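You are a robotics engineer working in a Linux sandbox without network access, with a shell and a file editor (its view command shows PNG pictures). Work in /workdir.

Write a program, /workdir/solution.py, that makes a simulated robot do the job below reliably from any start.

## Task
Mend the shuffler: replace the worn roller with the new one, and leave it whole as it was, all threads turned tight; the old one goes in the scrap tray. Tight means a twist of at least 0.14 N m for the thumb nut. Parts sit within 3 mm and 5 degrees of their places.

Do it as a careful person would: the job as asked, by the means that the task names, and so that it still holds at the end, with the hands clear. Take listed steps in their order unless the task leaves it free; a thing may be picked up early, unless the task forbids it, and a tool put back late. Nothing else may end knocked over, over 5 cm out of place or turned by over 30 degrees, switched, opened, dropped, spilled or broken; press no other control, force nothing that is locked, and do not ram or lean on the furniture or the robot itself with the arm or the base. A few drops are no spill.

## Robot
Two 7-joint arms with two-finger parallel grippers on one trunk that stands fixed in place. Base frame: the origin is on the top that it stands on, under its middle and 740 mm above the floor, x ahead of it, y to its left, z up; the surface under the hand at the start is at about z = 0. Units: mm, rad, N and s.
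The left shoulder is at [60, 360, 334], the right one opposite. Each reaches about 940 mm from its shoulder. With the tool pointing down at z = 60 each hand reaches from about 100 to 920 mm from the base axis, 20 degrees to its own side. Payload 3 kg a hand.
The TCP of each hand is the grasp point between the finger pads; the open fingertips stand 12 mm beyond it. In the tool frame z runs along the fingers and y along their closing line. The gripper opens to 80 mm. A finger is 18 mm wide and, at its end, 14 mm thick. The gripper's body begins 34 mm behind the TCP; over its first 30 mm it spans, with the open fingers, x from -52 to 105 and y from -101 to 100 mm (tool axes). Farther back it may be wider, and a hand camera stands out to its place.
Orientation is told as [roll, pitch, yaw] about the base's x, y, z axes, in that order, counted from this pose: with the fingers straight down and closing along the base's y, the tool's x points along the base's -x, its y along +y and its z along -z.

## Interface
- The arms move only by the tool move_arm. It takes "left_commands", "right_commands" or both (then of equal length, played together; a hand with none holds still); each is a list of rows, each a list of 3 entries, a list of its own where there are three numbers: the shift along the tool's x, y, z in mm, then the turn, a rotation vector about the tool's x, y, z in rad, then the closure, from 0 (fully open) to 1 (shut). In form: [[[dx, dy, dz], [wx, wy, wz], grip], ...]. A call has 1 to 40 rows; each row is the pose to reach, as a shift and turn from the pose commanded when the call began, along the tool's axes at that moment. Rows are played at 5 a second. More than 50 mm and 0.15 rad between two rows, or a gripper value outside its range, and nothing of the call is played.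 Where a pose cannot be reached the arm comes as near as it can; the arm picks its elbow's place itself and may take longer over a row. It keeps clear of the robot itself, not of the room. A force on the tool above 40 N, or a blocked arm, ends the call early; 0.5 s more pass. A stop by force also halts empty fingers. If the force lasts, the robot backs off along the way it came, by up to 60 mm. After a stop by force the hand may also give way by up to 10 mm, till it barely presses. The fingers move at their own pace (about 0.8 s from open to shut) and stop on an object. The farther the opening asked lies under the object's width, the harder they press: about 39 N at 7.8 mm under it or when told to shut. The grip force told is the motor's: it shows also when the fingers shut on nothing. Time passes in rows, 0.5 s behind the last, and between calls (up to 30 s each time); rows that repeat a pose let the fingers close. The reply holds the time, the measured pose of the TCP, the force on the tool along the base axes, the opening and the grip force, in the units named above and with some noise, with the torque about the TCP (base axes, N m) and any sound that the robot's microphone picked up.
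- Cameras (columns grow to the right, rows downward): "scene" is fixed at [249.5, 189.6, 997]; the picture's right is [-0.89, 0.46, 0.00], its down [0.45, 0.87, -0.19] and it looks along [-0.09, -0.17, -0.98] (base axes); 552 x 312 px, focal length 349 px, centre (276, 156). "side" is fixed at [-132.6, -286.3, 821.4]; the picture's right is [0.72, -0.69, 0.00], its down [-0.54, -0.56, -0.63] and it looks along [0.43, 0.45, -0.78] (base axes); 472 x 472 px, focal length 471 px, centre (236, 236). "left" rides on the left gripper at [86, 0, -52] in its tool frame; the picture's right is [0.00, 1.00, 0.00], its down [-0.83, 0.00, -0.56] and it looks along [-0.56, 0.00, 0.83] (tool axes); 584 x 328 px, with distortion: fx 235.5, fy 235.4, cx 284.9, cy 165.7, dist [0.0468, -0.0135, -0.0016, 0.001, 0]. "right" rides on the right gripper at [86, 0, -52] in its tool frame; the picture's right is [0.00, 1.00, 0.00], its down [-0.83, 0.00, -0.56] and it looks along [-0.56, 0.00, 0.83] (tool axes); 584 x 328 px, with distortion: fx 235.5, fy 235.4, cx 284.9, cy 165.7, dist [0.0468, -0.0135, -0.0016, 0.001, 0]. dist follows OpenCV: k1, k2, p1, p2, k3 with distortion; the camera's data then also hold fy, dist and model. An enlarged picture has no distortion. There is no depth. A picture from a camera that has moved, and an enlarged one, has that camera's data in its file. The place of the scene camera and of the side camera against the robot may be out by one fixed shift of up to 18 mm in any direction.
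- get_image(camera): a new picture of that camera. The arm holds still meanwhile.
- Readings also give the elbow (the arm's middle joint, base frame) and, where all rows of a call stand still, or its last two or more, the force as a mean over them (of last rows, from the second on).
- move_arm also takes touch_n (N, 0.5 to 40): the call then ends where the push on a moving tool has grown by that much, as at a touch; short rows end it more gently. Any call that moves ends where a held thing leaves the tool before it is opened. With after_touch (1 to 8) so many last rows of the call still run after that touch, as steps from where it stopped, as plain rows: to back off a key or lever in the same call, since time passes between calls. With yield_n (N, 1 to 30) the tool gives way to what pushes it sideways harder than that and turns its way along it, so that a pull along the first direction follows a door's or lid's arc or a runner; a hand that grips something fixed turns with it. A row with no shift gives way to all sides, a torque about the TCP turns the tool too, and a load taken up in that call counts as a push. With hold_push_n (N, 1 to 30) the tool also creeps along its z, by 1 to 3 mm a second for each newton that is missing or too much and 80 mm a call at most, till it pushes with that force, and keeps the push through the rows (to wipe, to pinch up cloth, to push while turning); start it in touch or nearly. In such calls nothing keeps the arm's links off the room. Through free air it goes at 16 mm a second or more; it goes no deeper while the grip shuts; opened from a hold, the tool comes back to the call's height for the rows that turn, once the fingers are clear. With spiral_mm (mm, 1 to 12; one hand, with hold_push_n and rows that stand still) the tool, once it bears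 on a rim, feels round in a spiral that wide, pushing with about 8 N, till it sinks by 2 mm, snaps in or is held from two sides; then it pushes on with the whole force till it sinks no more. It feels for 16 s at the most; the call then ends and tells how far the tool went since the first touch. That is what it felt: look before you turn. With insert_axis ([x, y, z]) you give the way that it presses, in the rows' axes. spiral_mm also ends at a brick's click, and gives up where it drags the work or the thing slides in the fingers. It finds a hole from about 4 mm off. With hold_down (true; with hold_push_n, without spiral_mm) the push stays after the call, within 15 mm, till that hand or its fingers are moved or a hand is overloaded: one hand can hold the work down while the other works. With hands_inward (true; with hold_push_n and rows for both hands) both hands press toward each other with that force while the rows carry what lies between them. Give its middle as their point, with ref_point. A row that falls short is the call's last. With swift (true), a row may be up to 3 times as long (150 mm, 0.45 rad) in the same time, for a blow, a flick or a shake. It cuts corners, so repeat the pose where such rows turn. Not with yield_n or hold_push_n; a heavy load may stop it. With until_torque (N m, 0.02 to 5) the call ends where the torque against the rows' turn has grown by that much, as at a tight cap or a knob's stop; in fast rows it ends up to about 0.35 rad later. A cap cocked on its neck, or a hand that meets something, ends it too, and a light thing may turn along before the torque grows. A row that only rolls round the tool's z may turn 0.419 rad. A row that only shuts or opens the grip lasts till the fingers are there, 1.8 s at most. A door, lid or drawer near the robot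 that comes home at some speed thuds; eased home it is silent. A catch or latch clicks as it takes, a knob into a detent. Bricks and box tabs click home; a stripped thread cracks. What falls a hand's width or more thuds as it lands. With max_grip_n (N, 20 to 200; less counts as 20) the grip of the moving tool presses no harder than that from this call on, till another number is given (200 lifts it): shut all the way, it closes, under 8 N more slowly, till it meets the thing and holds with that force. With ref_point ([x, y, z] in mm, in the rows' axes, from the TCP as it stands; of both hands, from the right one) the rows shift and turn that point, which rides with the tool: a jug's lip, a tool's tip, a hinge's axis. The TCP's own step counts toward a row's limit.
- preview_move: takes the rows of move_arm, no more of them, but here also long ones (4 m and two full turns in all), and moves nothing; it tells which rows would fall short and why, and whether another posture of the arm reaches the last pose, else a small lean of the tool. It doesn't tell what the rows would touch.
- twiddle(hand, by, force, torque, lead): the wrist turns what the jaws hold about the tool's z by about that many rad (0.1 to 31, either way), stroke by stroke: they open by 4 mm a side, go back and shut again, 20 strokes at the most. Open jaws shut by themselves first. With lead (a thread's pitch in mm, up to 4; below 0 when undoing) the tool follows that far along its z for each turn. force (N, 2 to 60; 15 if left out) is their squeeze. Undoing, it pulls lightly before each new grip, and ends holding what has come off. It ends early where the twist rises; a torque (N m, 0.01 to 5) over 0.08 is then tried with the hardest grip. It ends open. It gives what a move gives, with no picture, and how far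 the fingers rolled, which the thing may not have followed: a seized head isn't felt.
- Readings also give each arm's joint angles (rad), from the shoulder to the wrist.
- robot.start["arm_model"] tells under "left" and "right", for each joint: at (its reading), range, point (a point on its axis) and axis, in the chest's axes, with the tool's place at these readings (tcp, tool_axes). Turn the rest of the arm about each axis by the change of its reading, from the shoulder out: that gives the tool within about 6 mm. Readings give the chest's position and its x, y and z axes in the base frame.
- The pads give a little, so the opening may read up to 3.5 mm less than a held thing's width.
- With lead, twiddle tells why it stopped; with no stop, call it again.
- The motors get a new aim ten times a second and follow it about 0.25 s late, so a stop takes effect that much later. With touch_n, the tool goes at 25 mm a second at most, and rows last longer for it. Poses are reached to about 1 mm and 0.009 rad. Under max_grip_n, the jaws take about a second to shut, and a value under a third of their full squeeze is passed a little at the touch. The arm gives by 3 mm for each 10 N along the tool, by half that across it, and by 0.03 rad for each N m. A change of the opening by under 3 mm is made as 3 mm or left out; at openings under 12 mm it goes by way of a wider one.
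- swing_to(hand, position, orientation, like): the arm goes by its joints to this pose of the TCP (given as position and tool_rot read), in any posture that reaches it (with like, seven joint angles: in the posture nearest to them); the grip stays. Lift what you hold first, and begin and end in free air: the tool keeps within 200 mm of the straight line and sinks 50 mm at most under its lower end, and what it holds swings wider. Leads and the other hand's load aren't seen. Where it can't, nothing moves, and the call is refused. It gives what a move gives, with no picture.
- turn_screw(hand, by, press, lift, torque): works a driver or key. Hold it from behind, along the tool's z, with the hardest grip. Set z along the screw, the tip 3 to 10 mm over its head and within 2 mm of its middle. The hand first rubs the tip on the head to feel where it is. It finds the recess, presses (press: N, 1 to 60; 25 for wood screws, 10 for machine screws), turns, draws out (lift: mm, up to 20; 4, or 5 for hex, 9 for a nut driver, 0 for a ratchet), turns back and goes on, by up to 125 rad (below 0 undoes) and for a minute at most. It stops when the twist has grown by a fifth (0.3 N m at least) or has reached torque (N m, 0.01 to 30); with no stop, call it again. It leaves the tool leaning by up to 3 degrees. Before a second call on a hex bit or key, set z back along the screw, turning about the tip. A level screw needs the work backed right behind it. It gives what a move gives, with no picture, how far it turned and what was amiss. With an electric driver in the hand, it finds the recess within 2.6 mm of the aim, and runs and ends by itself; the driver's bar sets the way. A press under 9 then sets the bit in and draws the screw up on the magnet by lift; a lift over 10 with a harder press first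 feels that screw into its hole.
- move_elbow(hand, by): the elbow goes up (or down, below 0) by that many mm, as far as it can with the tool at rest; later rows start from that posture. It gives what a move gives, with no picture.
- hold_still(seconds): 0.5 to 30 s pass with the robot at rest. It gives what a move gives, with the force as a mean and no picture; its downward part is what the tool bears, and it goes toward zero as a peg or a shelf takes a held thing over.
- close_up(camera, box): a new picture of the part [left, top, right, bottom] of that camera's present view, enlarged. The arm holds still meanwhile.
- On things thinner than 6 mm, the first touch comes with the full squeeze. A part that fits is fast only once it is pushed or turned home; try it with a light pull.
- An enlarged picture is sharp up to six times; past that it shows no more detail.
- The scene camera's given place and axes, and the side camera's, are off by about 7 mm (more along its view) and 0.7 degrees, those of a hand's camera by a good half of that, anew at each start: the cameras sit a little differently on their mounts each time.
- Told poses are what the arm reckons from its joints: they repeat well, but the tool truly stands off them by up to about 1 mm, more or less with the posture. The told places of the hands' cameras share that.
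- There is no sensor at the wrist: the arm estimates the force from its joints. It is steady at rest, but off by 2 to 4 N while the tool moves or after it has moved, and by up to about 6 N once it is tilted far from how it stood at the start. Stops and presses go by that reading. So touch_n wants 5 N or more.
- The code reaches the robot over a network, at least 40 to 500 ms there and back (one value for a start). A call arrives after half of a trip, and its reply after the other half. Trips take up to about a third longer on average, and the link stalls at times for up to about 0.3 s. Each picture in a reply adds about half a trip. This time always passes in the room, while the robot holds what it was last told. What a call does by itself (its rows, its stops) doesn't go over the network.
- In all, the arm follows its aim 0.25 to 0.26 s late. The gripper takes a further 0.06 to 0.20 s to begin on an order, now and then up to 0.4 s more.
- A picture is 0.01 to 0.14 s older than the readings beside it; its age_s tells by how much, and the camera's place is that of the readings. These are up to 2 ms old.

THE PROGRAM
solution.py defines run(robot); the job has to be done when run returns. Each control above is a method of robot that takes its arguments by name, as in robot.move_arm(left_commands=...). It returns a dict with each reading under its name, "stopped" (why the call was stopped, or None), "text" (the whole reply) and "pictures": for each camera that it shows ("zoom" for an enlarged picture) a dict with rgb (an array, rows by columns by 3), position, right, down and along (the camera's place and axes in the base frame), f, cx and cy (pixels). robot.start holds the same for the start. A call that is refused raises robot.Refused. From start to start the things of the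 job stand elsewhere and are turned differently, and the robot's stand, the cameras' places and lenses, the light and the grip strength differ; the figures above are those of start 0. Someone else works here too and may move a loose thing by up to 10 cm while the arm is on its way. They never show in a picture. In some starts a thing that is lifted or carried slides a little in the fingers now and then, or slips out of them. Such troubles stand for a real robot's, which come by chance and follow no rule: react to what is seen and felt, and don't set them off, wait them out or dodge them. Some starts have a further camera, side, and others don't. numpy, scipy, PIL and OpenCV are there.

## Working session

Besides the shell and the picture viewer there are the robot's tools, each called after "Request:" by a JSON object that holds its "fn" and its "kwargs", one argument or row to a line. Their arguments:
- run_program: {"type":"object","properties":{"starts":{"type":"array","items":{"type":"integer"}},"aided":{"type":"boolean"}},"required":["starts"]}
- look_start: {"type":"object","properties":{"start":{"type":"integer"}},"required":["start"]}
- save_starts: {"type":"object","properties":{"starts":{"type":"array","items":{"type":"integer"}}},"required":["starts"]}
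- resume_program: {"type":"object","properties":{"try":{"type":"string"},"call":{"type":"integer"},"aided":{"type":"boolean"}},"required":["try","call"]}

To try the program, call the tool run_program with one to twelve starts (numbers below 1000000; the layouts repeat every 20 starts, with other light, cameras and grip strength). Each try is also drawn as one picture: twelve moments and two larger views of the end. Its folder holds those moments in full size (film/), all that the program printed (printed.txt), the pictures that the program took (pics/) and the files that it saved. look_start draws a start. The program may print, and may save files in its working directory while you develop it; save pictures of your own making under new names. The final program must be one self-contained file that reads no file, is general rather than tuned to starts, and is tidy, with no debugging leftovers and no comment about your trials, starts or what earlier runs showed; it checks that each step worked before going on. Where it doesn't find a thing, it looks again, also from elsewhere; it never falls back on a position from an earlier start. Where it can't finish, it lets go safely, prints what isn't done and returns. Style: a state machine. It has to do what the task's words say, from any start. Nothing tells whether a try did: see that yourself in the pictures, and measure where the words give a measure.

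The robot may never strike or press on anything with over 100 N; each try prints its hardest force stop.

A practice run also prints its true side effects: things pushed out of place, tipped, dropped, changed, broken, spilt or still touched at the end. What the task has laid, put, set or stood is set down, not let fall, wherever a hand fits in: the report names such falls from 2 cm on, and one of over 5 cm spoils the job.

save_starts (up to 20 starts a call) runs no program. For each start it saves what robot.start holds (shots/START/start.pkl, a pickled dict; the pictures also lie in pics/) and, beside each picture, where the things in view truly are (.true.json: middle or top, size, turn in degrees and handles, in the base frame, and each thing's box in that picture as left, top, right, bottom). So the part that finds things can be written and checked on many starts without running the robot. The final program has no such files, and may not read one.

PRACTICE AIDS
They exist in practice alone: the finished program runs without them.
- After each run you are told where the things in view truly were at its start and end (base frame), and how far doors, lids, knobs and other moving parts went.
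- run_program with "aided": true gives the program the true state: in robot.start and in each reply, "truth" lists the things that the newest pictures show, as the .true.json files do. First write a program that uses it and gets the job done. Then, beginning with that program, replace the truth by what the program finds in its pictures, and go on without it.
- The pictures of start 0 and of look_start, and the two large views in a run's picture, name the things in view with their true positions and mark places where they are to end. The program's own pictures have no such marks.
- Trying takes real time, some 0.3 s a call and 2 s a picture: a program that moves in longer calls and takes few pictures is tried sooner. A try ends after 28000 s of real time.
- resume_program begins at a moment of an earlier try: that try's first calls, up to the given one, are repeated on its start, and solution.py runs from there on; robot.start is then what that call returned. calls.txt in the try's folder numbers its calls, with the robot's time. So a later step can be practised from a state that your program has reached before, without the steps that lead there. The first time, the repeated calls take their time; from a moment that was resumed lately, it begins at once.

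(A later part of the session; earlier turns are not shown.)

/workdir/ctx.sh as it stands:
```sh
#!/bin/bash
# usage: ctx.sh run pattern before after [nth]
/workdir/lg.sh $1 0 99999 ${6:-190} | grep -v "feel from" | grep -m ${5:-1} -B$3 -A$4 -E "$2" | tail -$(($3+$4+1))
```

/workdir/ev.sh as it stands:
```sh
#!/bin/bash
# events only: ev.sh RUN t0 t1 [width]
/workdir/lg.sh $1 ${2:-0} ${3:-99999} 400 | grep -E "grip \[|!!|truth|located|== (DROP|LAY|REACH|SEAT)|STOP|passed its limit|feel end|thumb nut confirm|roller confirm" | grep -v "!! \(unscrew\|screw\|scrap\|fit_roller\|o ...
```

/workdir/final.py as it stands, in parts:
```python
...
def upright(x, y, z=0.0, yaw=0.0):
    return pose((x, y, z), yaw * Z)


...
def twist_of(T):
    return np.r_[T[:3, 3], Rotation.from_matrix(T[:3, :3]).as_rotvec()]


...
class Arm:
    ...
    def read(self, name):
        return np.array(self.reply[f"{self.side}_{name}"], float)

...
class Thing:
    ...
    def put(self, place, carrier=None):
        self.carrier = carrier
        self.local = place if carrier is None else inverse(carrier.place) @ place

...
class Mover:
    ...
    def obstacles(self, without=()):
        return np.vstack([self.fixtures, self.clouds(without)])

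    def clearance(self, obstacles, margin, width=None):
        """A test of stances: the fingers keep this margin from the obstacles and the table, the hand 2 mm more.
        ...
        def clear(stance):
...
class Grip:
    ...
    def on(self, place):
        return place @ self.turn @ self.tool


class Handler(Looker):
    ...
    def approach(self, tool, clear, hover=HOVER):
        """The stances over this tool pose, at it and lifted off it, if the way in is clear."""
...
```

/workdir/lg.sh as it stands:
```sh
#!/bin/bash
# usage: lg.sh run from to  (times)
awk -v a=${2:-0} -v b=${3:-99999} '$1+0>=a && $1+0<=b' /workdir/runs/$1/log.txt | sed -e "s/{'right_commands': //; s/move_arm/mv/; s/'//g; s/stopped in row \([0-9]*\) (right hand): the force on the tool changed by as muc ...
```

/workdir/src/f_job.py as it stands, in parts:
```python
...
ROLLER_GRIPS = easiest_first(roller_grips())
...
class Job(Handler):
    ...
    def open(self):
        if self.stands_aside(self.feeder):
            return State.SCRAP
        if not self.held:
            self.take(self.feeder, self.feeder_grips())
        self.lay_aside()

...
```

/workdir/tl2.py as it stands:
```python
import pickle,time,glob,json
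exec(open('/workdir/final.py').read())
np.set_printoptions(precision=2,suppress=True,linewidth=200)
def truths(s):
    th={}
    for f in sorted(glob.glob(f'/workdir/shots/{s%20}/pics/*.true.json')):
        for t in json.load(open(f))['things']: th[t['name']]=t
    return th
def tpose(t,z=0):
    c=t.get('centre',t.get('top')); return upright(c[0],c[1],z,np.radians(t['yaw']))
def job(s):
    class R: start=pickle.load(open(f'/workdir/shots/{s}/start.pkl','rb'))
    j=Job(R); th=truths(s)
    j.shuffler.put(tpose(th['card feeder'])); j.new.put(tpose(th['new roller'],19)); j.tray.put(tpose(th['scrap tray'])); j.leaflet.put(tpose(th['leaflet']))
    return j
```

Request:
{"fn": "run_program", "kwargs": {
  "starts": [38,300001,300004,300007,300009,300012,300016,300018],
  "aided": true
}}

```text
start 38: the program ran to its end; ended at 1381 s after 613 calls; force stops 0; side effects: none; picture: runs/023_start38/film.png
truly, at the start (base frame, mm): card shuffler middle [308.0, 166.0, 46.0], turned -118.0 degrees; card feeder middle [330.0, 207.0, 90.0], turned -118.0 degrees; feed roller middle [342.0, 229.0, 69.0], turned -118.0 degrees; new roller middle [194.0, 418.0, 19.0], turned -118.0 degrees; thumb nut middle [279.0, 235.0, 91.0], turned -118.0 degrees; thumb nut middle [381.0, 180.0, 91.0], turned -118.0 degrees; worn roller middle [318.0, 185.0, 69.0], turned -118.0 degrees; scrap tray top [305.0, -50.0, 4.0], turned -90.0 degrees; leaflet middle [585.0, 95.0, 133.0], turned -105.0 degrees; scrap tray middle [305.0, -50.0, 13.0], turned -90.0 degrees; roller rest middle [194.0, 418.0, 11.0], turned -118.0 degrees
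truly, at the end (base frame, mm): card shuffler middle [306.0, 165.0, 46.0], turned -118.0 degrees; card feeder middle [328.0, 205.0, 90.0], turned -118.0 degrees; feed roller middle [340.0, 228.0, 69.0], turned -118.0 degrees; new roller middle [316.0, 185.0, 69.0], turned -118.0 degrees; thumb nut middle [277.0, 234.0, 91.0], turned 64.0 degrees; thumb nut middle [379.0, 179.0, 91.0], turned -145.0 degrees; worn roller middle [305.0, -48.0, 15.0], turned -128.0 degrees; scrap tray top [305.0, -50.0, 4.0], turned -90.0 degrees; scrap tray middle [305.0, -50.0, 13.0], turned -90.0 degrees; leaflet middle [585.0, 95.0, 133.0], turned -105.0 degrees
The shuffler is mended.

start 300001: the program ran to its end; ended at 2188 s after 922 calls; force stops 0; side effects: none; picture: runs/023_start300001/film.png
truly, at the start (base frame, mm): card shuffler middle [174.0, 101.0, 46.0], turned -91.0 degrees; card feeder middle [175.0, 147.0, 90.0], turned -91.0 degrees; feed roller middle [175.0, 172.0, 69.0], turned -91.0 degrees; new roller middle [265.0, 297.0, 19.0], turned -82.0 degrees; thumb nut middle [117.0, 149.0, 91.0], turned -91.0 degrees; thumb nut middle [233.0, 147.0, 91.0], turned -91.0 degrees; worn roller middle [174.0, 122.0, 69.0], turned -91.0 degrees; scrap tray top [205.0, -200.0, 4.0], turned -90.0 degrees; leaflet middle [493.0, 184.0, 133.0], turned -76.0 degrees; roller rest middle [265.0, 298.0, 11.0], turned -82.0 degrees
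truly, at the end (base frame, mm): card shuffler middle [173.0, 98.0, 46.0], turned -91.0 degrees; card feeder middle [174.0, 144.0, 90.0], turned -91.0 degrees; feed roller middle [174.0, 170.0, 69.0], turned -91.0 degrees; new roller middle [174.0, 120.0, 69.0], turned -91.0 degrees; thumb nut middle [231.0, 144.0, 91.0], turned -39.0 degrees; thumb nut middle [116.0, 146.0, 91.0], turned 35.0 degrees; worn roller middle [200.0, -186.0, 15.0], turned -41.0 degrees; scrap tray top [205.0, -200.0, 4.0], turned -90.0 degrees; leaflet middle [493.0, 184.0, 133.0], turned -76.0 degrees; scrap tray middle [205.0, -200.0, 13.0], turned -90.0 degrees
While taking off the thumb nuts: the thumb nut slipped out of the fingers.
While taking off the thumb nuts: the thumb nut slipped out of the fingers.
While taking off the card feeder: the card feeder slipped out of the fingers.
While putting the worn roller in the scrap tray: the worn roller slipped out of the fingers.
While fitting the new roller: the new roller slipped out of the fingers.
While screwing the thumb nuts tight: the thumb nut slipped out of the fingers.
While screwing the thumb nuts tight: the thumb nut slipped out of the fingers.
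While screwing the thumb nuts tight: a thumb nut does not stand upright yet.
While screwing the thumb nuts tight: a thumb nut had to be set upright.
The shuffler is mended.

start 300004: the program ran to its end; ended at 2048 s after 1152 calls; force stops 0; side effects: none; picture: runs/023_start300004/film.png
truly, at the start (base frame, mm): card shuffler middle [296.0, 141.0, 46.0], turned -113.0 degrees; card feeder middle [313.0, 183.0, 90.0], turned -113.0 degrees; feed roller middle [323.0, 207.0, 69.0], turned -113.0 degrees; new roller middle [196.0, 326.0, 19.0], turned -65.0 degrees; thumb nut middle [260.0, 207.0, 91.0], turned -113.0 degrees; thumb nut middle [367.0, 162.0, 91.0], turned -113.0 degrees; worn roller middle [304.0, 161.0, 69.0], turned -113.0 degrees; scrap tray top [305.0, -100.0, 4.0], turned -90.0 degrees; leaflet middle [598.0, 173.0, 133.0], turned -99.0 degrees; roller rest middle [196.0, 327.0, 11.0], turned -65.0 degrees
truly, at the end (base frame, mm): card shuffler middle [295.0, 139.0, 46.0], turned -112.0 degrees; card feeder middle [312.0, 182.0, 90.0], turned -113.0 degrees; feed roller middle [322.0, 205.0, 69.0], turned -112.0 degrees; new roller middle [303.0, 160.0, 69.0], turned -112.0 degrees; thumb nut middle [366.0, 161.0, 91.0], turned -109.0 degrees; thumb nut middle [259.0, 205.0, 91.0], turned 148.0 degrees; worn roller middle [305.0, -101.0, 15.0], turned -112.0 degrees; scrap tray top [306.0, -100.0, 4.0], turned -90.0 degrees; scrap tray middle [306.0, -100.0, 13.0], turned -90.0 degrees
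While taking off the thumb nuts: the thumb nut slipped out of the fingers.
While taking off the card feeder: the card feeder slipped out of the fingers.
While putting the worn roller in the scrap tray: the worn roller slipped out of the fingers.
While fitting the new roller: the new roller slipped out of the fingers.
While fitting the new roller: the new roller has to be taken another way.
While screwing the thumb nuts tight: the thumb nut slipped out of the fingers.
While screwing the thumb nuts tight: the thumb nut does not come down.
While screwing the thumb nuts tight: a thumb nut does not stand upright yet.
While screwing the thumb nuts tight: a thumb nut does not stand upright yet.
While screwing the thumb nuts tight: a thumb nut had to be set upright.
The shuffler is mended.

start 300007: the program ran to its end; ended at 1551 s after 933 calls; force stops 0; side effects: none; picture: runs/023_start300007/film.png
truly, at the start (base frame, mm): card shuffler middle [293.0, 104.0, 46.0], turned -68.0 degrees; card feeder middle [275.0, 147.0, 90.0], turned -68.0 degrees; feed roller middle [266.0, 171.0, 69.0], turned -68.0 degrees; new roller middle [107.0, 204.0, 19.0], turned -78.0 degrees; thumb nut middle [221.0, 126.0, 91.0], turned -68.0 degrees; thumb nut middle [329.0, 169.0, 91.0], turned -68.0 degrees; worn roller middle [285.0, 124.0, 69.0], turned -68.0 degrees; scrap tray top [255.0, -150.0, 4.0], turned -90.0 degrees; leaflet middle [516.0, 84.0, 133.0], turned -89.0 degrees
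truly, at the end (base frame, mm): card shuffler middle [289.0, 100.0, 46.0], turned -66.0 degrees; card feeder middle [439.0, -400.0, 15.0], turned -98.0 degrees; feed roller middle [260.0, 166.0, 69.0], turned -66.0 degrees; new roller middle [106.0, 211.0, 19.0], turned -80.0 degrees; thumb nut middle [180.0, 21.0, 12.0], turned -8.0 degrees; thumb nut middle [359.0, -59.0, 12.0], turned 54.0 degrees; worn roller middle [254.0, -132.0, 15.0], turned 93.0 degrees; scrap tray top [255.0, -149.0, 4.0], turned -90.0 degrees; roller rest middle [106.0, 211.0, 11.0], turned -80.0 degrees; scrap tray middle [255.0, -149.0, 13.0], turned -90.0 degrees
While taking off the thumb nuts: the thumb nut slipped out of the fingers.
While taking off the thumb nuts: the thumb nut slipped out of the fingers.
While taking off the card feeder: the card feeder slipped out of the fingers.
While fitting the new roller: the new roller slipped out of the fingers.
While fitting the new roller: there is no clear way there.
While fitting the new roller: there is no clear way there.
While fitting the new roller: there is no clear way there.
While fitting the new roller: there is no clear way there.
While fitting the new roller: there is no clear way there.
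While fitting the new roller: there is no clear way there.
While fitting the new roller: there is no clear way there.
While fitting the new roller: there is no clear way there.
While fitting the new roller: there is no clear way there.
While fitting the new roller: there is no clear way there.
While fitting the new roller: there is no clear way there.
While fitting the new roller: there is no clear way there.
While fitting the new roller: there is no clear way there.
While fitting the new roller: there is no clear way there.
While fitting the new roller: there is no clear way there.
Not done: fitting the new roller; putting the card feeder back; screwing the thumb nuts tight; checking the work.

start 300009: the program ran to its end; ended at 1745 s after 708 calls; force stops 0; side effects: none; picture: runs/023_start300009/film.png
truly, at the start (base frame, mm): card shuffler middle [388.0, 4.0, 46.0], turned -121.0 degrees; card feeder middle [412.0, 44.0, 90.0], turned -121.0 degrees; feed roller middle [425.0, 65.0, 69.0], turned -121.0 degrees; new roller middle [312.0, 256.0, 19.0], turned -83.0 degrees; thumb nut middle [363.0, 75.0, 91.0], turned -121.0 degrees; thumb nut middle [462.0, 14.0, 91.0], turned -121.0 degrees; worn roller middle [399.0, 23.0, 69.0], turned -121.0 degrees; scrap tray top [305.0, -250.0, 4.0], turned -90.0 degrees; leaflet middle [638.0, 34.0, 133.0], turned -96.0 degrees; roller rest middle [312.0, 257.0, 11.0], turned -83.0 degrees; scrap tray middle [305.0, -250.0, 13.0], turned -90.0 degrees
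truly, at the end (base frame, mm): card shuffler middle [385.0, 3.0, 46.0], turned -120.0 degrees; card feeder middle [409.0, 42.0, 90.0], turned -120.0 degrees; feed roller middle [421.0, 64.0, 69.0], turned -120.0 degrees; new roller middle [396.0, 22.0, 69.0], turned 60.0 degrees; thumb nut middle [359.0, 72.0, 91.0], turned 7.0 degrees; thumb nut middle [459.0, 14.0, 91.0], turned -8.0 degrees; worn roller middle [303.0, -232.0, 15.0], turned -64.0 degrees; scrap tray top [305.0, -250.0, 4.0], turned -90.0 degrees; scrap tray middle [305.0, -250.0, 13.0], turned -90.0 degrees; leaflet middle [638.0, 34.0, 133.0], turned -96.0 degrees
While taking off the thumb nuts: the thumb nut slipped out of the fingers.
While taking off the thumb nuts: the thumb nut slipped out of the fingers.
While taking off the card feeder: the card feeder slipped out of the fingers.
While putting the worn roller in the scrap tray: the worn roller slipped out of the fingers.
While fitting the new roller: the new roller slipped out of the fingers.
The shuffler is mended.

start 300012: the program ran to its end; ended at 2696 s after 832 calls; force stops 0; side effects: none; picture: runs/023_start300012/film.png
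truly, at the start (base frame, mm): card shuffler middle [220.0, 149.0, 46.0], turned -18.0 degrees; card feeder middle [176.0, 163.0, 90.0], turned -18.0 degrees; feed roller middle [152.0, 171.0, 69.0], turned -18.0 degrees; new roller middle [344.0, 323.0, 19.0], turned -85.0 degrees; thumb nut middle [157.0, 108.0, 91.0], turned -18.0 degrees; thumb nut middle [193.0, 219.0, 91.0], turned -18.0 degrees; worn roller middle [199.0, 156.0, 69.0], turned -18.0 degrees; scrap tray top [305.0, -150.0, 4.0], turned -90.0 degrees; leaflet middle [558.0, 179.0, 133.0], turned -100.0 degrees; scrap tray middle [305.0, -150.0, 13.0], turned -90.0 degrees; roller rest middle [344.0, 324.0, 11.0], turned -85.0 degrees
truly, at the end (base frame, mm): card shuffler middle [214.0, 142.0, 46.0], turned -17.0 degrees; card feeder middle [170.0, 157.0, 90.0], turned -17.0 degrees; feed roller middle [146.0, 164.0, 69.0], turned -17.0 degrees; new roller middle [193.0, 149.0, 69.0], turned 163.0 degrees; thumb nut middle [152.0, 101.0, 91.0], turned 6.0 degrees; thumb nut middle [187.0, 212.0, 91.0], turned -153.0 degrees; worn roller middle [306.0, -148.0, 15.0], turned -52.0 degrees; scrap tray top [305.0, -150.0, 4.0], turned -90.0 degrees; scrap tray middle [305.0, -150.0, 13.0], turned -90.0 degrees
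While taking off the thumb nuts: the thumb nut slipped out of the fingers.
While putting the worn roller in the scrap tray: the worn roller slipped out of the fingers.
While fitting the new roller: the new roller slipped out of the fingers.
While putting the card feeder back: the card feeder slipped out of the fingers.
While screwing the thumb nuts tight: the thumb nut slipped out of the fingers.
While screwing the thumb nuts tight: the thumb nut slipped out of the fingers.
The shuffler is mended.

start 300016: the program ran to its end; ended at 1614 s after 809 calls; force stops 0; side effects: none; picture: runs/023_start300016/film.png
truly, at the start (base frame, mm): card shuffler middle [402.0, 170.0, 46.0], turned -117.0 degrees; card feeder middle [423.0, 211.0, 90.0], turned -117.0 degrees; feed roller middle [435.0, 234.0, 69.0], turned -117.0 degrees; new roller middle [171.0, 269.0, 19.0], turned -67.0 degrees; thumb nut middle [372.0, 238.0, 91.0], turned -117.0 degrees; thumb nut middle [475.0, 186.0, 91.0], turned -117.0 degrees; worn roller middle [412.0, 189.0, 69.0], turned -117.0 degrees; scrap tray top [305.0, -100.0, 4.0], turned -90.0 degrees; leaflet middle [645.0, 264.0, 133.0], turned -91.0 degrees; scrap tray middle [305.0, -100.0, 13.0], turned -90.0 degrees
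truly, at the end (base frame, mm): card shuffler middle [401.0, 170.0, 46.0], turned -117.0 degrees; card feeder middle [422.0, 211.0, 90.0], turned -116.0 degrees; feed roller middle [434.0, 234.0, 69.0], turned -117.0 degrees; new roller middle [411.0, 190.0, 69.0], turned -117.0 degrees; thumb nut middle [371.0, 238.0, 91.0], turned 112.0 degrees; thumb nut middle [474.0, 186.0, 91.0], turned 71.0 degrees; worn roller middle [305.0, -101.0, 15.0], turned -112.0 degrees; scrap tray top [305.0, -100.0, 4.0], turned -90.0 degrees; scrap tray middle [305.0, -100.0, 13.0], turned -90.0 degrees
While taking off the thumb nuts: the thumb nut slipped out of the fingers.
While putting the worn roller in the scrap tray: the worn roller slipped out of the fingers.
While fitting the new roller: the new roller slipped out of the fingers.
While putting the card feeder back: the card feeder slipped out of the fingers.
While screwing the thumb nuts tight: the thumb nut slipped out of the fingers.
The shuffler is mended.

start 300018: the program ran to its end; ended at 2381 s after 1196 calls; force stops 0; side effects: none; picture: runs/023_start300018/film.png
truly, at the start (base frame, mm): card shuffler middle [308.0, 166.0, 46.0], turned -118.0 degrees; card feeder middle [330.0, 207.0, 90.0], turned -118.0 degrees; feed roller middle [342.0, 229.0, 69.0], turned -118.0 degrees; new roller middle [194.0, 418.0, 19.0], turned -118.0 degrees; thumb nut middle [279.0, 235.0, 91.0], turned -118.0 degrees; thumb nut middle [381.0, 180.0, 91.0], turned -118.0 degrees; worn roller middle [318.0, 185.0, 69.0], turned -118.0 degrees; scrap tray top [305.0, -50.0, 4.0], turned -90.0 degrees; leaflet middle [585.0, 95.0, 133.0], turned -105.0 degrees; roller rest middle [194.0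, 418.0, 11.0], turned -118.0 degrees; scrap tray middle [305.0, -50.0, 13.0], turned -90.0 degrees
truly, at the end (base frame, mm): card shuffler middle [307.0, 165.0, 46.0], turned -118.0 degrees; card feeder middle [330.0, 206.0, 90.0], turned -118.0 degrees; feed roller middle [341.0, 228.0, 69.0], turned -118.0 degrees; new roller middle [318.0, 185.0, 69.0], turned 62.0 degrees; thumb nut middle [279.0, 234.0, 91.0], turned -69.0 degrees; thumb nut middle [381.0, 179.0, 91.0], turned 119.0 degrees; worn roller middle [306.0, -48.0, 15.0], turned -128.0 degrees; scrap tray top [305.0, -49.0, 4.0], turned -90.0 degrees; scrap tray middle [305.0, -49.0, 13.0], turned -90.0 degrees; leaflet middle [585.0, 95.0, 133.0], turned -105.0 degrees
While taking off the thumb nuts: the thumb nut slipped out of the fingers.
While taking off the card feeder: the card feeder slipped out of the fingers.
While fitting the new roller: the new roller slipped out of the fingers.
While fitting the new roller: the new roller has to be taken another way.
While putting the card feeder back: the card feeder slipped out of the fingers.
While screwing the thumb nuts tight: the thumb nut slipped out of the fingers.
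The shuffler is mended.
```

```bash
cd /workdir; ./ctx.sh 023_start300007 'REACH_ROUND new roller' 0 62 1 200 | grep -v "truth card" | cut -c1-200
```

```text
 1011.5 == REACH_ROUND new roller
 1011.5 preview row 2 (row 2: the arm would meet the other arm; short by 23.0 mm and 0.07 rad; another posture of the arm reaches the last pose)
 1015.6 #349 mv 15} -> [149.7, 194.6, 131.4] [-0.007, 0.003, -0.325] F [1.1, 1.1, 0.9] w 33.2 0.0 q56 [0.5, 0.7] 
 1016.9 fit314 new roller confirm pics 1 share 0.66 [110.8 205.5 18.5 -0. 0. 102. ] d [-0.24 2.84 -0.48 -0. -0. 0.08] 0.0s
 1016.9 fit315 new roller confirm pics 1 share 0.91 [108. 204.8 18.1 -0. 0. 102. ] d [-0.32 5.69 -0.85 -0. -0. 0.03] 0.0s
 1018.0 #352 move_elbow {hand: right, by: 300} -> [149.0, 195.8, 131.9] [-0.005, 0.003, -0.325] F [0.5, 0.0, 1.5] w 33.2 0.0 q56 [0.4, 0.7] 
 1022.7 #354 mv 20} -> [119.9, 181.0, 131.3] [-0.004, 0.002, 2.312] F [1.7, 1.0, 0.4] w 33.2 0.1 q56 [0.4, 0.6] 
 1026.7 #355 mv 17} -> [97.0, 170.9, 131.0] [0.002, 0.002, -1.9] F [1.3, 0.1, 0.5] w 33.2 0.0 q56 [0.3, 0.6] 
 1027.8 fit316 new roller confirm pics 1 share 0.85 [107.9 204.9 18.5 0. 0. 101.9] d [ 0.09 0.11 -0.48 0. 0. -0.08] 0.0s
 1027.8 fit317 new roller confirm pics 2 share 0.89 [107.9 204.8 18.3 -0. 0. 101.9] d [-0.06 0.01 -0.7 -0. 0. 0.07] 0.0s
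 1029.1 #358 mv 2} -> [97.0, 170.8, 130.9] [0.002, 0.002, -1.902] F [1.2, 0.1, 0.6] w 38.5 0.0 q56 [0.3, 0.6] 
 1036.7 #360 mv 31} -> [108.0, 204.6, 58.2] [0.003, -0.002, 1.777] F [-0.2, 0.0, 0.3] w 38.5 0.0 q56 [0.6, 0.6] 
 1038.1 #361 mv 2} -> [108.0, 204.6, 58.0] [0.003, -0.002, 1.777] F [-0.2, 0.0, 0.4] w 79.8 0.1 q56 [0.6, 0.6] 
 1039.2 fit318 new roller confirm pics 1 share 0.81 [107.8 204.4 18.7 -0. 0. 102. ] d [-0.42 0.14 -0.3 -0. 0. 0.09] 0.0s
 1039.2 fit319 new roller confirm pics 1 share 0.79 [107.8 204.4 18.7 0. -0. 102. ] d [-0.43 0.14 -0.29 0. 0. 0.1 ] 0.0s
 1039.2 fit320 new roller confirm pics 1 share 0.80 [107.8 204.3 18.7 0. -0. 102.1] d [-0.45 0.14 -0.28 0. 0. 0.13] 0.0s
 1039.2 fit321 new roller confirm pics 3 share 0.84 [107.8 204.8 18.3 -0. -0. 102. ] d [ 0.43 -0.07 -0.68 -0.01 0. -0.08] 0.0s
 1040.6 #364 mv 3, touch_n: 7.0} -> [108.0, 205.5, 43.4] [0.003, -0.002, 1.777] F [0.1, -0.4, 0.4] w 79.8 0.1 q56 [0.6, 0.5] 
 1040.6 feel end err [ 0.2 0.69 0.08 0. -0. -0. ]
 1042.2 #365 mv 5, touch_n: 7.0} -> [107.9, 204.7, 23.5] [-0.002, 0.004, 1.784] F [0.4, 1.0, 1.7] w 79.8 0.0 q56 [0.6, 0.5] 
 1042.2 feel end err [ 0.1 -0.11 0.18 -0. 0. 0.01]
 1042.2 grip [-0. 0. 5. 0. -0. 0.] 80.0 [0. 0. 0.]
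 1043.5 #366 mv 2} -> [107.9, 204.6, 23.5] [-0.002, 0.004, 1.784] F [0.1, 0.9, 1.7] w 66.8 39.7 q56 [0.6, 0.5] 
 1047.3 !! INJECTED DROP at [107.5, 204.4, 42.2] row 3
 1047.3 !! fit_roller Retry(the new roller slipped out of the fingers)
 1047.3 == RECOVER
 1048.3 #368 mv 2} -> [107.8, 203.9, 71.8] [0.0, 0.005, 1.784] F [1.1, 0.3, 1.3] w 0.0 30.2 q56 [0.6, 0.6] 
 1049.7 #369 mv 2} -> [107.9, 203.9, 71.7] [0.0, 0.007, 1.784] F [1.0, 0.4, 1.3] w 39.9 0.1 q56 [0.6, 0.6] 
 1050.7 truth new roller [106, 211, 19] -80/11; roller rest [106, 211, 11] -80/0
 1050.7 fit322 shuffler confirm pics 1 share 0.91 [269.1 143. -0.1 0. 0. -65.2] d [ 0.2 -1.39 -0.09 0.01 0. 0.39] 0.0s
 1051.9 #372 move_elbow {hand: right, by: 300} -> [107.7, 203.8, 71.8] [0.0, 0.007, 1.784] F [0.8, 0.2, 1.7] w 39.9 0.0 q56 [0.5, 0.6] 
 1051.9 preview row 1, 2 (row 1: the arm would meet the other arm; short by 94.0 mm and 0.0 rad; another posture of the arm reaches the last pose)
 1055.6 #375 mv 15} -> [260.3, 163.1, 213.5] [-0.003, -0.003, 1.785] F [-1.4, -0.8, 0.9] w 39.9 0.0 q56 [0.3, 0.8] 
 1056.7 fit323 shuffler confirm pics 1 share 0.91 [270.3 143.6 0.2 0. 0. -65.6] d [-0.09 1.39 0.19 0.01 0.03 -0.36] 0.0s
 1060.5 #379 mv 15} -> [289.0, 146.4, 214.3] [-0.003, -0.004, 0.217] F [-0.1, 1.8, 1.9] w 39.9 0.1 q56 [0.5, 0.9] 
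 1061.6 fit324 shuffler confirm pics 1 share 0.97 [270.6 143.9 -0.2 0. -0. -65.6] d [-0.09 0.37 -0.18 0.03 -0.04 -0.02] 0.1s
 1061.6 fit325 shuffler confirm pics 2 share 0.94 [270.4 143.7 0.1 0. 0. -65.5] d [ 0.02 -0.27 0.12 0.01 0.04 0.09] 0.1s
 1061.6 == LOCATE new roller
 1063.0 #382 move_elbow {hand: right, by: 300} -> [289.4, 146.1, 213.9] [-0.003, -0.004, 0.217] F [0.6, 0.5, 0.9] w 39.9 0.1 q56 [0.3, 0.8] 
 1063.0 preview row 2, 3 (row 2: the arm would meet the other arm; short by 47.0 mm and 0.122 rad; another posture of the arm reaches the last pose)
 1067.0 #385 mv 16} -> [143.6, 199.8, 126.9] [-0.001, 0.002, -0.18] F [-1.0, 1.4, -0.7] w 39.9 0.0 q56 [0.5, 0.7] 
 1069.2 #388 move_elbow {hand: right, by: 300} -> [143.6, 199.6, 127.0] [-0.001, 0.002, -0.18] F [0.0, 1.9, -0.9] w 39.9 0.1 q56 [0.4, 0.7] 
 1074.7 #390 mv 24} -> [108.3, 203.2, 109.6] [0.002, -0.002, 1.389] F [1.0, -1.0, 1.4] w 39.9 0.0 q56 [0.5, 0.6] 
 1079.0 #394 mv 12} -> [109.7, 203.9, 109.9] [0.003, -0.002, 2.569] F [-0.3, 0.2, -0.6] w 39.9 0.0 q56 [0.5, 0.7] 
 1080.1 search orange 0.88 [106.5 211.3 14.3 0. 0. -82.9] 0.2s
 1080.1 located new roller [106.2 211.4 19. 0. 0. -80.3] 19.0 centre [106.2 211.4 19. ] tilt 0 
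 1080.1 overlays up to 374
 1080.1 == FIT_ROLLER
 1080.1 preview row 1, 2 (row 1: the arm would meet the other arm; short by 88.0 mm and 0.0 rad; another posture of the arm reaches the last pose)
 1090.1 #399 mv 14} -> [246.5, 153.9, 212.7] [-0.003, 0.002, 2.569] F [1.8, -1.0, -0.9] w 39.9 0.0 q56 [0.3, 0.8] 
 1091.1 fit375 shuffler confirm pics 1 share 0.96 [270.4 143.3 0.2 0. 0. -65.5] d [ 0.38 -0.11 0.22 0.02 0.02 -0.02] 0.0s
 1095.0 #403 mv 15} -> [255.1, 121.8, 213.7] [-0.002, -0.002, -2.143] F [1.1, 0.8, 0.7] w 39.9 0.1 q56 [0.1, 0.8] 
 1096.0 fit376 shuffler confirm pics 1 share 0.94 [270.5 143.6 -0.2 0. -0. -65.6] d [-0.21 0.14 -0.17 0.03 -0.02 -0.05] 0.1s
 1096.0 fit377 shuffler confirm pics 2 share 0.95 [270.4 143.5 -0.1 0.1 0. -65.6] d [ 0.04 -0.09 -0.1 0.05 0.02 0. ] 0.1s
 1096.0 == REACH_ROUND new roller
 1096.0 preview row 2, 3 (row 2: the arm would meet the other arm; short by 14.0 mm and 0.0 rad; another posture of the arm reaches the last pose)
 1100.3 #408 mv 16} -> [86.0, 181.0, 131.6] [-0.002, -0.002, -2.143] F [-1.0, 2.0, 1.0] w 39.9 0.1 q56 [0.4, 0.6] 
 1101.3 fit378 new roller confirm pics 1 share 0.90 [106.3 211.4 18.4 -0. -0. -80.5] d [ 0.01 0.11 -0.57 -0. 0. -0.14] 0.0s
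 1107.3 #412 mv 25} -> [201.9, 128.1, 131.7] [-0.007, 0.22, 1.471] F [-1.6, 0.9, 0.1] w 39.9 0.1 q56 [0.7, 1.0] 
 1112.3 #413 mv 19} -> [135.9, 205.6, 109.6] [0.005, 0.353, -0.18] F [0.6, -0.3, 1.2] w 39.9 0.1 q56 [1.0, 0.9] 
 1113.4 fit379 new roller confirm pics 1 share 0.91 [106. 211.4 18.3 0. -0. -80.4] d [ 0.01 -0.35 -0.73 0. -0. 0.04] 0.0s
 1113.4 fit380 new roller confirm pics 2 share 0.89 [106.1 211.4 18. 0. -0. -80.4] d [ 0.04 0.18 -0.96 0. 0. 0.04] 0.0s
 1114.5 #416 mv 2} -> [135.9, 205.6, 109.7] [0.005, 0.353, -0.18] F [0.4, -0.3, 1.2] w 37.1 0.1 q56 [1.0, 0.9] 
```

```bash
cd /workdir && awk '$1>1114 && $1<1135' runs/023_start300007/log.txt | cut -c1-220 | head -20; cat > t32.py <<'EOF'
exec(open('tl2.py').read())
j=job(7); j.shuffler.put(upright(270.4,143.5,0,np.radians(-65.6))); j.feeder.put(upright(439,-400,0,0)); 
for n in j.nuts: n.put(upright(180,21,0))
for P in ((107.8,204.8,-78),(106.1,211.4,-80.4),(106,220,-80),(100,225,-70)):
    j.new.put(upright(P[0],P[1],19,np.radians(P[2])))
    ob=j.obstacles([j.new]); clear=functools.cache(lambda w:j.clearance(ob,1,w))
    ok=[(i,g,a) for i,g in enumerate(ROLLER_GRIPS) if (a:=j.approach(g.on(j.new.place),lambda at:clear(g.opening)(at) and clear(g.width)(at)))]
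    print(P,len(ok))
    for i,g,a in ok[:8]: print('  ',i,g.opening,a[1],twist_of(g.turn)[3:])
EOF
python3 t32.py
```

```text
 1114.5    #416 move_arm {'right_commands': 2} -> [135.9, 205.6, 109.7] [0.005, 0.353, -0.18] F [0.4, -0.3, 1.2] w 37.1 0.1 q56 [1.0, 0.9]  
 1115.7    #417 move_elbow {'hand': 'right', 'by': 300} -> [135.6, 205.6, 110.1] [0.005, 0.353, -0.18] F [-0.3, 0.3, 1.2] w 37.1 0.0 q56 [0.9, 0.8]  
 1115.7    preview right hand would fall short: row 10, 11, 12, 13, 14 (row 10: the arm would meet the robot's body; short by 6.0 mm and 0.0 rad; no clear posture reaches the last pose from
 1115.7    preview right hand would fall short: row 9, 10, 11, 12 (row 9: the arm would meet the robot's body; short by 9.0 mm and 0.0 rad; no clear posture reaches the last pose from here;
 1115.7    preview right hand would fall short: row 11, 12, 13, 14 (row 11: the arm would meet the robot's body; short by 10.0 mm and 0.0 rad; no clear posture reaches the last pose from he
 1115.7    preview right hand would fall short: row 16, 17, 18, 19 (row 16: the arm would meet the robot's body; short by 6.0 mm and 0.0 rad; no clear posture reaches the last pose from her
 1115.7    preview right hand would fall short: row 5, 6 (row 5: the arm would meet the robot's body; short by 35.0 mm and 0.0 rad; no clear posture reaches the last pose from here; it does
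 1115.7    preview right hand would fall short: row 15, 16 (row 15: the arm would meet the robot's body; short by 35.0 mm and 0.0 rad; no clear posture reaches the last pose from here; it d
 1115.7    preview right hand would fall short: row 9, 10 (row 9: the arm would meet the robot's body; short by 31.0 mm and 0.0 rad; no clear posture reaches the last pose from here; it doe
 1115.7    preview right hand would fall short: row 11, 12 (row 11: the arm would meet the robot's body; short by 34.0 mm and 0.0 rad; no clear posture reaches the last pose from here; it d
 1115.7    preview right hand would fall short: row 20, 21 (row 20: the arm would meet the robot's body; short by 29.0 mm and 0.0 rad; no clear posture reaches the last pose from here; it d
 1115.7    preview right hand would fall short: row 5, 6 (row 5: the arm would meet the robot's body; short by 23.0 mm and 0.0 rad; no clear posture reaches the last pose from here; it does
 1115.7    preview right hand would fall short: row 14, 15 (row 14: the arm would meet the robot's body; short by 23.0 mm and 0.0 rad; no clear posture reaches the last pose from here; it d
 1115.7    preview right hand would fall short: row 12, 13 (row 12: the arm would meet the robot's body; short by 23.0 mm and 0.0 rad; no clear posture reaches the last pose from here; it d
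 1115.7    preview right hand would fall short: row 14, 15 (row 14: the arm would meet the robot's body; short by 23.0 mm and 0.0 rad; no clear posture reaches the last pose from here; it d
 1115.7    preview right hand would fall short: row 19, 20 (row 19: the arm would meet the robot's body; short by 23.0 mm and 0.0 rad; no clear posture reaches the last pose from here; it d
 1115.7 !! reach_round NoWay('there is no clear way there')
 1115.7 !! fit_roller NoWay('there is no clear way there')
 1115.7 == RECOVER
 1119.5    #432 move_arm {'right_commands': 2} -> [135.6, 205.3, 129.6] [0.005, 0.353, -0.18] F [2.4, 0.7, -2.1] w 37.1 0.0 q56 [0.9, 0.9]  
(107.8, 204.8, -78) 5
   171 80.0 [107.8  204.8   24.    -0.    -0.     1.78] [0. 0. 0.]
   1076 42 [116.87 201.59  25.53   0.32   0.19  -0.06] [ 0.05  0.31 -0.33]
   1295 42 [ 99.03 197.95  25.15  -0.24   0.44   3.58] [-0.04  0.22  0.33]
   1298 42 [102.72 204.03  25.15   0.24   0.44  -0.02] [ 0.04  0.22 -0.33]
   1379 42 [ 98.19 197.58  24.64  -0.26   0.58   3.53] [-0.04  0.22  0.33]
(106.1, 211.4, -80.4) 2
   171 80.0 [106.1  211.4   24.    -0.    -0.     1.74] [0. 0. 0.]
   1178 42 [108.88 209.55  25.15   0.24   0.44  -0.06] [ 0.04  0.22 -0.33]
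(106, 220, -80) 1
   287 80.0 [106.26 218.54  23.78   0.    -0.3    1.75] [0.  0.3 0. ]
(100, 225, -70) 1
   287 80.0 [100.51 223.61  23.78   0.    -0.3    1.92] [0.  0.3 0. ]
```

```bash
cd /workdir && for r in 300004 300018; do echo "=== $r"; ./ev.sh 023_start$r 0 99999 150 | grep -B7 -A3 -E "another way|not come down" | cut -c1-150; done; echo; grep -E "==|twiddle" runs/023_start300012/log.txt | cut -c1-110 | awk '{printf "%s ", $0; print ""}' | sed -e 's/ \+/ /g' | grep -v "REACH\|RECOVER\|LOCATE" | cut -c1-100 | head -70
```

```text
=== 300004
 1099.8 == SEAT shuffler
 1100.9 truth new roller [192, 327, 41] -85/11; roller rest [191, 327, 11] -85/0
 1102.4 == LAY
 1111.5 truth new roller [179, -100, 55] -27/4
 1116.5 feel end err [-0.18 0.95 5.58 0. 0. 0. ]
 1123.8 truth new roller [181, -100, 11] -26/11
 1123.8 fit254 new roller confirm share 1.00 [181.5 -99.6 10.1 0. 0. -26.6] d [ 1.72 0.23 -0.92 0.02 0. -0.11] 0.0s
 1123.8 !! seat Retry(the new roller has to be taken another way)
 1138.9 == REACH_ROUND new roller
 1143.8 fit262 new roller confirm share 1.00 [181. -99.6 10.2 -0. -0. -26.7] d [-0.39 -0.23 -0.79 -0. -0. -0.06] 0.0s
 1149.2 fit263 new roller confirm share 1.00 [181.3 -99.9 10.6 -0. 0. -26.6] d [ 0.41 -0.13 -0.42 -0. 0. 0.03] 0.0s
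--
 1589.7 feel end err [-0.39 0.33 0.24 0.01 0. 0. ]
 1591.3 feel end err [-0.18 0.12 0.84 -0. -0.01 0. ]
 1591.3 grip [ 0.4 0. 6.1 180. -11.5 0. ] 38 [0. 0. 0.]
 1594.8 == LAY
 1596.4 truth thumb nut [459, 104, 34] -7/180; leaflet [600, 173, 133] -98/0
 1602.0 truth thumb nut [427, -156, 62] 33/142
 1607.2 feel end err [ 2. 1.34 25.33 -0. 0.02 0. ]
 1608.3 !! lay Retry(the thumb nut does not come down)
 1610.3 truth thumb nut [430, -154, 102] 32/143
 1615.4 truth thumb nut [318, 208, 204] 77/169
 1618.1 truth thumb nut [317, 208, 204] 77/169
=== 300018
 1467.6 == SEAT shuffler
 1469.0 truth new roller [194, 417, 34] -118/11
 1469.0 == LAY
 1486.7 truth new roller [180, -61, 57] 0/11
 1492.0 feel end err [-0.7 0.21 4.74 -0. 0. -0. ]
 1501.2 truth new roller [179, -61, 11] 0/11
 1501.2 fit294 new roller confirm share 1.00 [ 178.9 -60.3 10.2 0. -0. -179.3] d [ 0.37 0.48 -0.76 0. -0. 0.27] 0.0s
 1501.2 !! seat Retry(the new roller has to be taken another way)
 1519.6 == REACH_ROUND new roller
 1528.0 fit302 new roller confirm share 1.00 [ 179.1 -60.2 10.7 0. 0. -179.4] d [-0.11 -0.05 -0.31 0. -0. -0.1 ] 0.0s
 1534.5 fit303 new roller confirm share 0.99 [ 178.8 -59.8 10.2 0. 0. -179.4] d [ 0.22 -0.43 -0.81 0. 0. -0.03] 0.0s

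 0.0 == PARK 
 7.3 == SURVEY 
 28.2 == CALIBRATE 
 62.9 == UNSCREW 
 153.8 #49 twiddle {'hand': 'right', 'by': -31, 'lead': -1.0, 'force': 35} -> [158.1, 103.8, 106.4] 
 230.5 #52 twiddle {'hand': 'right', 'by': -31, 'lead': -1.0, 'force': 35} -> [158.1, 103.5, 108.7] 
 264.8 #55 twiddle {'hand': 'right', 'by': -31, 'lead': -1.0, 'force': 35} -> [157.9, 103.4, 113.2] 
 322.7 == UNSCREW 
 442.7 #104 twiddle {'hand': 'right', 'by': -31, 'lead': -1.0, 'force': 35} -> [157.4, 103.1, 109.7]
 470.1 #105 twiddle {'hand': 'right', 'by': -31, 'lead': -1.0, 'force': 35} -> [157.5, 102.6, 114.8]
 475.2 == LAY 
 501.5 == UNSCREW 
 605.6 #143 twiddle {'hand': 'right', 'by': -31, 'lead': -1.0, 'force': 35} -> [190.5, 214.3, 103.8]
 674.0 #146 twiddle {'hand': 'right', 'by': -31, 'lead': -1.0, 'force': 35} -> [190.4, 214.3, 104.1]
 743.0 #149 twiddle {'hand': 'right', 'by': -31, 'lead': -1.0, 'force': 35} -> [190.7, 214.1, 105.8]
 817.3 #152 twiddle {'hand': 'right', 'by': -31, 'lead': -1.0, 'force': 35} -> [190.0, 214.0, 106.9]
 888.9 #155 twiddle {'hand': 'right', 'by': -31, 'lead': -1.0, 'force': 35} -> [189.7, 214.2, 107.8]
 957.2 #158 twiddle {'hand': 'right', 'by': -31, 'lead': -1.0, 'force': 35} -> [189.4, 214.2, 109.1]
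 1025.9 #161 twiddle {'hand': 'right', 'by': -31, 'lead': -1.0, 'force': 35} -> [188.5, 214.6, 109.2
 1096.6 #164 twiddle {'hand': 'right', 'by': -31, 'lead': -1.0, 'force': 35} -> [186.9, 214.5, 116.4
 1101.5 == LAY 
 1128.2 == UNSCREW 
 1128.2 == OPEN 
 1161.3 == LAY 
 1186.6 == OPEN 
 1186.6 == SCRAP 
 1287.1 == SCRAP 
 1344.8 == LAY scrap tray 
 1374.6 == SCRAP 
 1390.2 == FIT_ROLLER 
 1491.4 == FIT_ROLLER 
 1543.1 == SEAT shuffler 
 1571.5 == FIT_ROLLER 
 1584.3 == CLOSE 
 1670.1 == CLOSE 
 1716.4 == SEAT shuffler 
 1756.0 == CLOSE 
 1772.0 == SCREW 
 1858.3 == SCREW 
 1900.3 == SEAT shuffler 
 1987.3 #661 twiddle {'hand': 'right', 'by': 31, 'lead': 1.0, 'force': 20, 'torque': 0.22} -> [152.4
 2051.1 #664 twiddle {'hand': 'right', 'by': 31, 'lead': 1.0, 'force': 20, 'torque': 0.22} -> [152.5
 2089.0 #667 twiddle {'hand': 'right', 'by': 31, 'lead': 1.0, 'force': 20, 'torque': 0.22} -> [152.3
 2104.3 == SCREW 
 2192.5 == SCREW 
 2243.7 == SEAT shuffler 
 2342.2 #786 twiddle {'hand': 'right', 'by': 31, 'lead': 1.0, 'force': 20, 'torque': 0.22} -> [186.9
 2409.8 #789 twiddle {'hand': 'right', 'by': 31, 'lead': 1.0, 'force': 20, 'torque': 0.22} -> [186.8
 2473.4 #792 twiddle {'hand': 'right', 'by': 31, 'lead': 1.0, 'force': 20, 'torque': 0.22} -> [186.6
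 2540.3 #795 twiddle {'hand': 'right', 'by': 31, 'lead': 1.0, 'force': 20, 'torque': 0.22} -> [186.6
 2606.1 #798 twiddle {'hand': 'right', 'by': 31, 'lead': 1.0, 'force': 20, 'torque': 0.22} -> [186.6
 2654.5 #801 twiddle {'hand': 'right', 'by': 31, 'lead': 1.0, 'force': 20, 'torque': 0.22} -> [186.7
 2671.8 == SCREW 
 2671.8 == INSPECT 
```

```bash
cd /workdir && ./lg.sh 023_start300012 600 1100 420 | grep twiddle | sed -e 's/{hand.*} ->//' | cut -c1-330;  ./lg.sh 023_start300012 2300 2660 420 | grep twiddle | sed -e 's/{hand.*} ->//' | cut -c1-330; for r in runs/019_* runs/02[0-3]_*; do echo -n "$(basename $r):$(grep -c 'twiddle {' $r/log.txt) "; done
```

```text
 605.6 #143 twiddle  [190.5, 214.3, 103.8] [-0.003, -0.002, 3.028] F [0.2, 0.9, -0.4] w 35.2 0.1 q56 [0.3, 0.6] >> fingers rolled: -6.981 | strokes: 7 
 674.0 #146 twiddle  [190.4, 214.3, 104.1] [0.002, -0.007, 3.03] F [0.9, 0.1, 1.0] w 35.2 0.0 q56 [0.6, 0.7] >> fingers rolled: -6.283 | strokes: 6 
 743.0 #149 twiddle  [190.7, 214.1, 105.8] [0.0, -0.015, 3.037] F [0.7, -0.6, -0.8] w 34.8 0.0 q56 [0.5, 0.7] >> fingers rolled: -5.236 | strokes: 6 
 817.3 #152 twiddle  [190.0, 214.0, 106.9] [-0.009, -0.004, 3.025] F [1.1, -0.6, 0.3] w 32.8 0.1 q56 [0.4, 0.6] >> fingers rolled: -6.283 | strokes: 7 
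 888.9 #155 twiddle  [189.7, 214.2, 107.8] [-0.002, -0.016, 3.028] F [0.5, 0.4, -0.6] w 32.8 0.1 q56 [0.3, 0.6] >> fingers rolled: -6.283 | strokes: 6 
 957.2 #158 twiddle  [189.4, 214.2, 109.1] [0.007, -0.005, 3.014] F [-0.1, 1.2, 0.3] w 32.8 0.0 q56 [0.6, 0.7] >> fingers rolled: -6.283 | strokes: 6 
 1025.9 #161 twiddle  [188.5, 214.6, 109.2] [0.0, -0.003, 3.028] F [-0.3, 1.1, -0.1] w 32.8 0.1 q56 [0.5, 0.7] >> fingers rolled: -4.887 | strokes: 6 
 1096.6 #164 twiddle  [186.9, 214.5, 116.4] [0.003, 0.0, 3.014] F [0.4, 0.0, -0.5] w 20.8 35.2 q56 [0.4, 0.7] >> fingers rolled: -5.253 | strokes: 6 | stopped: it has come off its thread and is still held STOP it has come off its thread and is still held
 2342.2 #786 twiddle  [186.9, 211.6, 108.3] [0.011, -0.011, 1.544] F [-0.1, -0.2, 0.0] w 33.2 0.0 q56 [0.8, 0.8] >> fingers rolled: 8.727 | strokes: 8 
 2409.8 #789 twiddle  [186.8, 211.7, 106.1] [0.005, -0.002, 1.881] F [-0.3, -0.1, -0.3] w 35.2 0.1 q56 [0.8, 0.8] >> fingers rolled: 6.981 | strokes: 7 
 2473.4 #792 twiddle  [186.6, 211.7, 105.7] [0.004, 0.009, 2.052] F [0.8, -0.7, 0.1] w 33.6 0.0 q56 [0.7, 0.8] >> fingers rolled: 5.76 | strokes: 7 
 2540.3 #795 twiddle  [186.6, 211.4, 104.5] [0.004, 0.017, 1.871] F [0.8, -0.1, -1.0] w 35.2 0.1 q56 [0.7, 0.8] >> fingers rolled: 7.33 | strokes: 7 
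 2606.1 #798 twiddle  [186.6, 211.6, 103.7] [0.002, 0.016, 2.039] F [-0.5, 0.7, -0.3] w 35.2 0.1 q56 [0.7, 0.7] >> fingers rolled: 6.109 | strokes: 7 
 2654.5 #801 twiddle  [186.7, 211.3, 103.6] [0.0, 0.0, 2.009] F [0.6, -0.3, 0.1] w 33.2 0.0 q56 [0.5, 0.7] >> fingers rolled: 3.805 | strokes: 5 | stopped: the twist at the wrist rose to the torque asked for STOP the twist at the wrist rose to the torque asked for
019_start22:12 019_start23:6 019_start24:12 019_start25:14 019_start26:6 019_start27:3 019_start28:11 019_start29:12 019_start30:12 019_start35:9 019_start36:6 019_start38:6 020_start200001:0 020_start200009:3 020_start200014:0 020_start200022:0 020_start200032:7 020_start200037:6 020_start23:0 020_start26:12 020_start27:12 020_start35:0 020_start36:0 020_start38:12 021_start200001:3 021_start200005:3 021_start200010:3 021_start200014:3 021_start200018:3 021_start200022:12 021_start200032:15 021_start200037:3 021_start23:12 021_start35:12 021_start36:12 021_start38:7 022_start200018:0 023_start300001:14 023_start300004:14 023_start300007:10 023_start300009:14 023_start300012:22 023_start300016:13 023_start300018:15 023_start38:12 
```

```bash
cd /workdir && ./lg.sh 023_start300004 1594 1612 260
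```

```text
 1594.8 #915 mv 7, touch_n: 9.0} -> [459.3, 104.3, 39.3] [-0.004, 0.194, -0.178] F [0.1, -1.9, -1.3] w 20.8 38.9 q56 [0.3, 0.7] 
 1594.8 == LAY
 1596.4 truth thumb nut [459, 104, 34] -7/180; leaflet [600, 173, 133] -98/0
 1596.4 hold360 thumb nut d [ 1.4 -0.2 0. 0. -2.2 0. ] centre [458.2 104.3 34.2] tilt 178 0.69 1
 1601.0 #919 mv 18} -> [423.9, -157.7, 66.7] [0.004, -0.475, 0.494] F [-0.7, -1.1, -1.2] w 20.8 38.5 q56 [-0.3, -0.6] 
 1602.0 truth thumb nut [427, -156, 62] 33/142
 1602.0 hold362 thumb nut d [ 0.4 0.3 0.1 -0. -0. -0. ] centre [ 425.6 -156.5 61.8] tilt 139 0.94 1
 1602.0 feel from err [-1.2 -0.26 51.13 0. 0.01 -0. ]
 1603.7 #922 mv 18, touch_n: 5.0} -> [425.0, -156.8, 57.0] [0.004, -0.475, 0.503] F [-2.2, -0.3, -1.6] w 20.8 39.2 q56 [-0.0, -0.6] 
 1604.9 #923 mv 14, touch_n: 5.0} -> [425.7, -156.9, 50.0] [0.0, -0.466, 0.503] F [-1.4, -0.6, -0.4] w 20.8 39.4 q56 [-0.0, -0.6] 
 1606.0 #924 mv 12, touch_n: 5.0} -> [426.3, -156.1, 45.8] [-0.004, -0.459, 0.506] F [-1.3, 0.0, -0.5] w 20.8 39.4 q56 [0.0, -0.6] 
 1607.2 #925 mv 11, touch_n: 5.0} -> [427.2, -156.0, 40.9] [-0.003, -0.457, 0.504] F [-1.3, 0.0, -1.8] w 20.8 39.0 q56 [0.0, -0.6] 
 1607.2 feel end err [ 2. 1.34 25.33 -0. 0.02 0. ]
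 1608.3 #926 mv 2} -> [427.4, -155.9, 76.1] [0.003, -0.447, 0.503] F [-0.4, 0.1, -2.1] w 20.8 39.4 q56 [0.0, -0.5] 
 1608.3 !! lay Retry(the thumb nut does not come down)
 1608.3 !! screw Retry(the thumb nut does not come down)
 1608.3 == RECOVER
 1609.3 #927 mv 2} -> [427.2, -155.9, 106.8] [0.003, -0.449, 0.503] F [-0.5, -0.5, -0.4] w 20.8 39.0 q56 [0.0, -0.4] 
 1610.3 truth thumb nut [430, -154, 102] 32/143
 1610.3 fit363 shuffler confirm pics 1 share 0.00 [ 313. 182.9 0. 0. 0. -112.7] d [0. 0. 0. 0. 0. 0.] 0.0s
 1610.3 fit364 shuffler confirm pics 1 share 0.00 [ 313. 182.9 0. 0. 0. -112.7] d [0. 0. 0. 0. 0. 0.] 0.0s
 1610.3 fit365 shuffler confirm pics 1 share 0.00 [ 313. 182.9 0. 0. 0. -112.7] d [0. 0. 0. 0. 0. 0.] 0.0s
```

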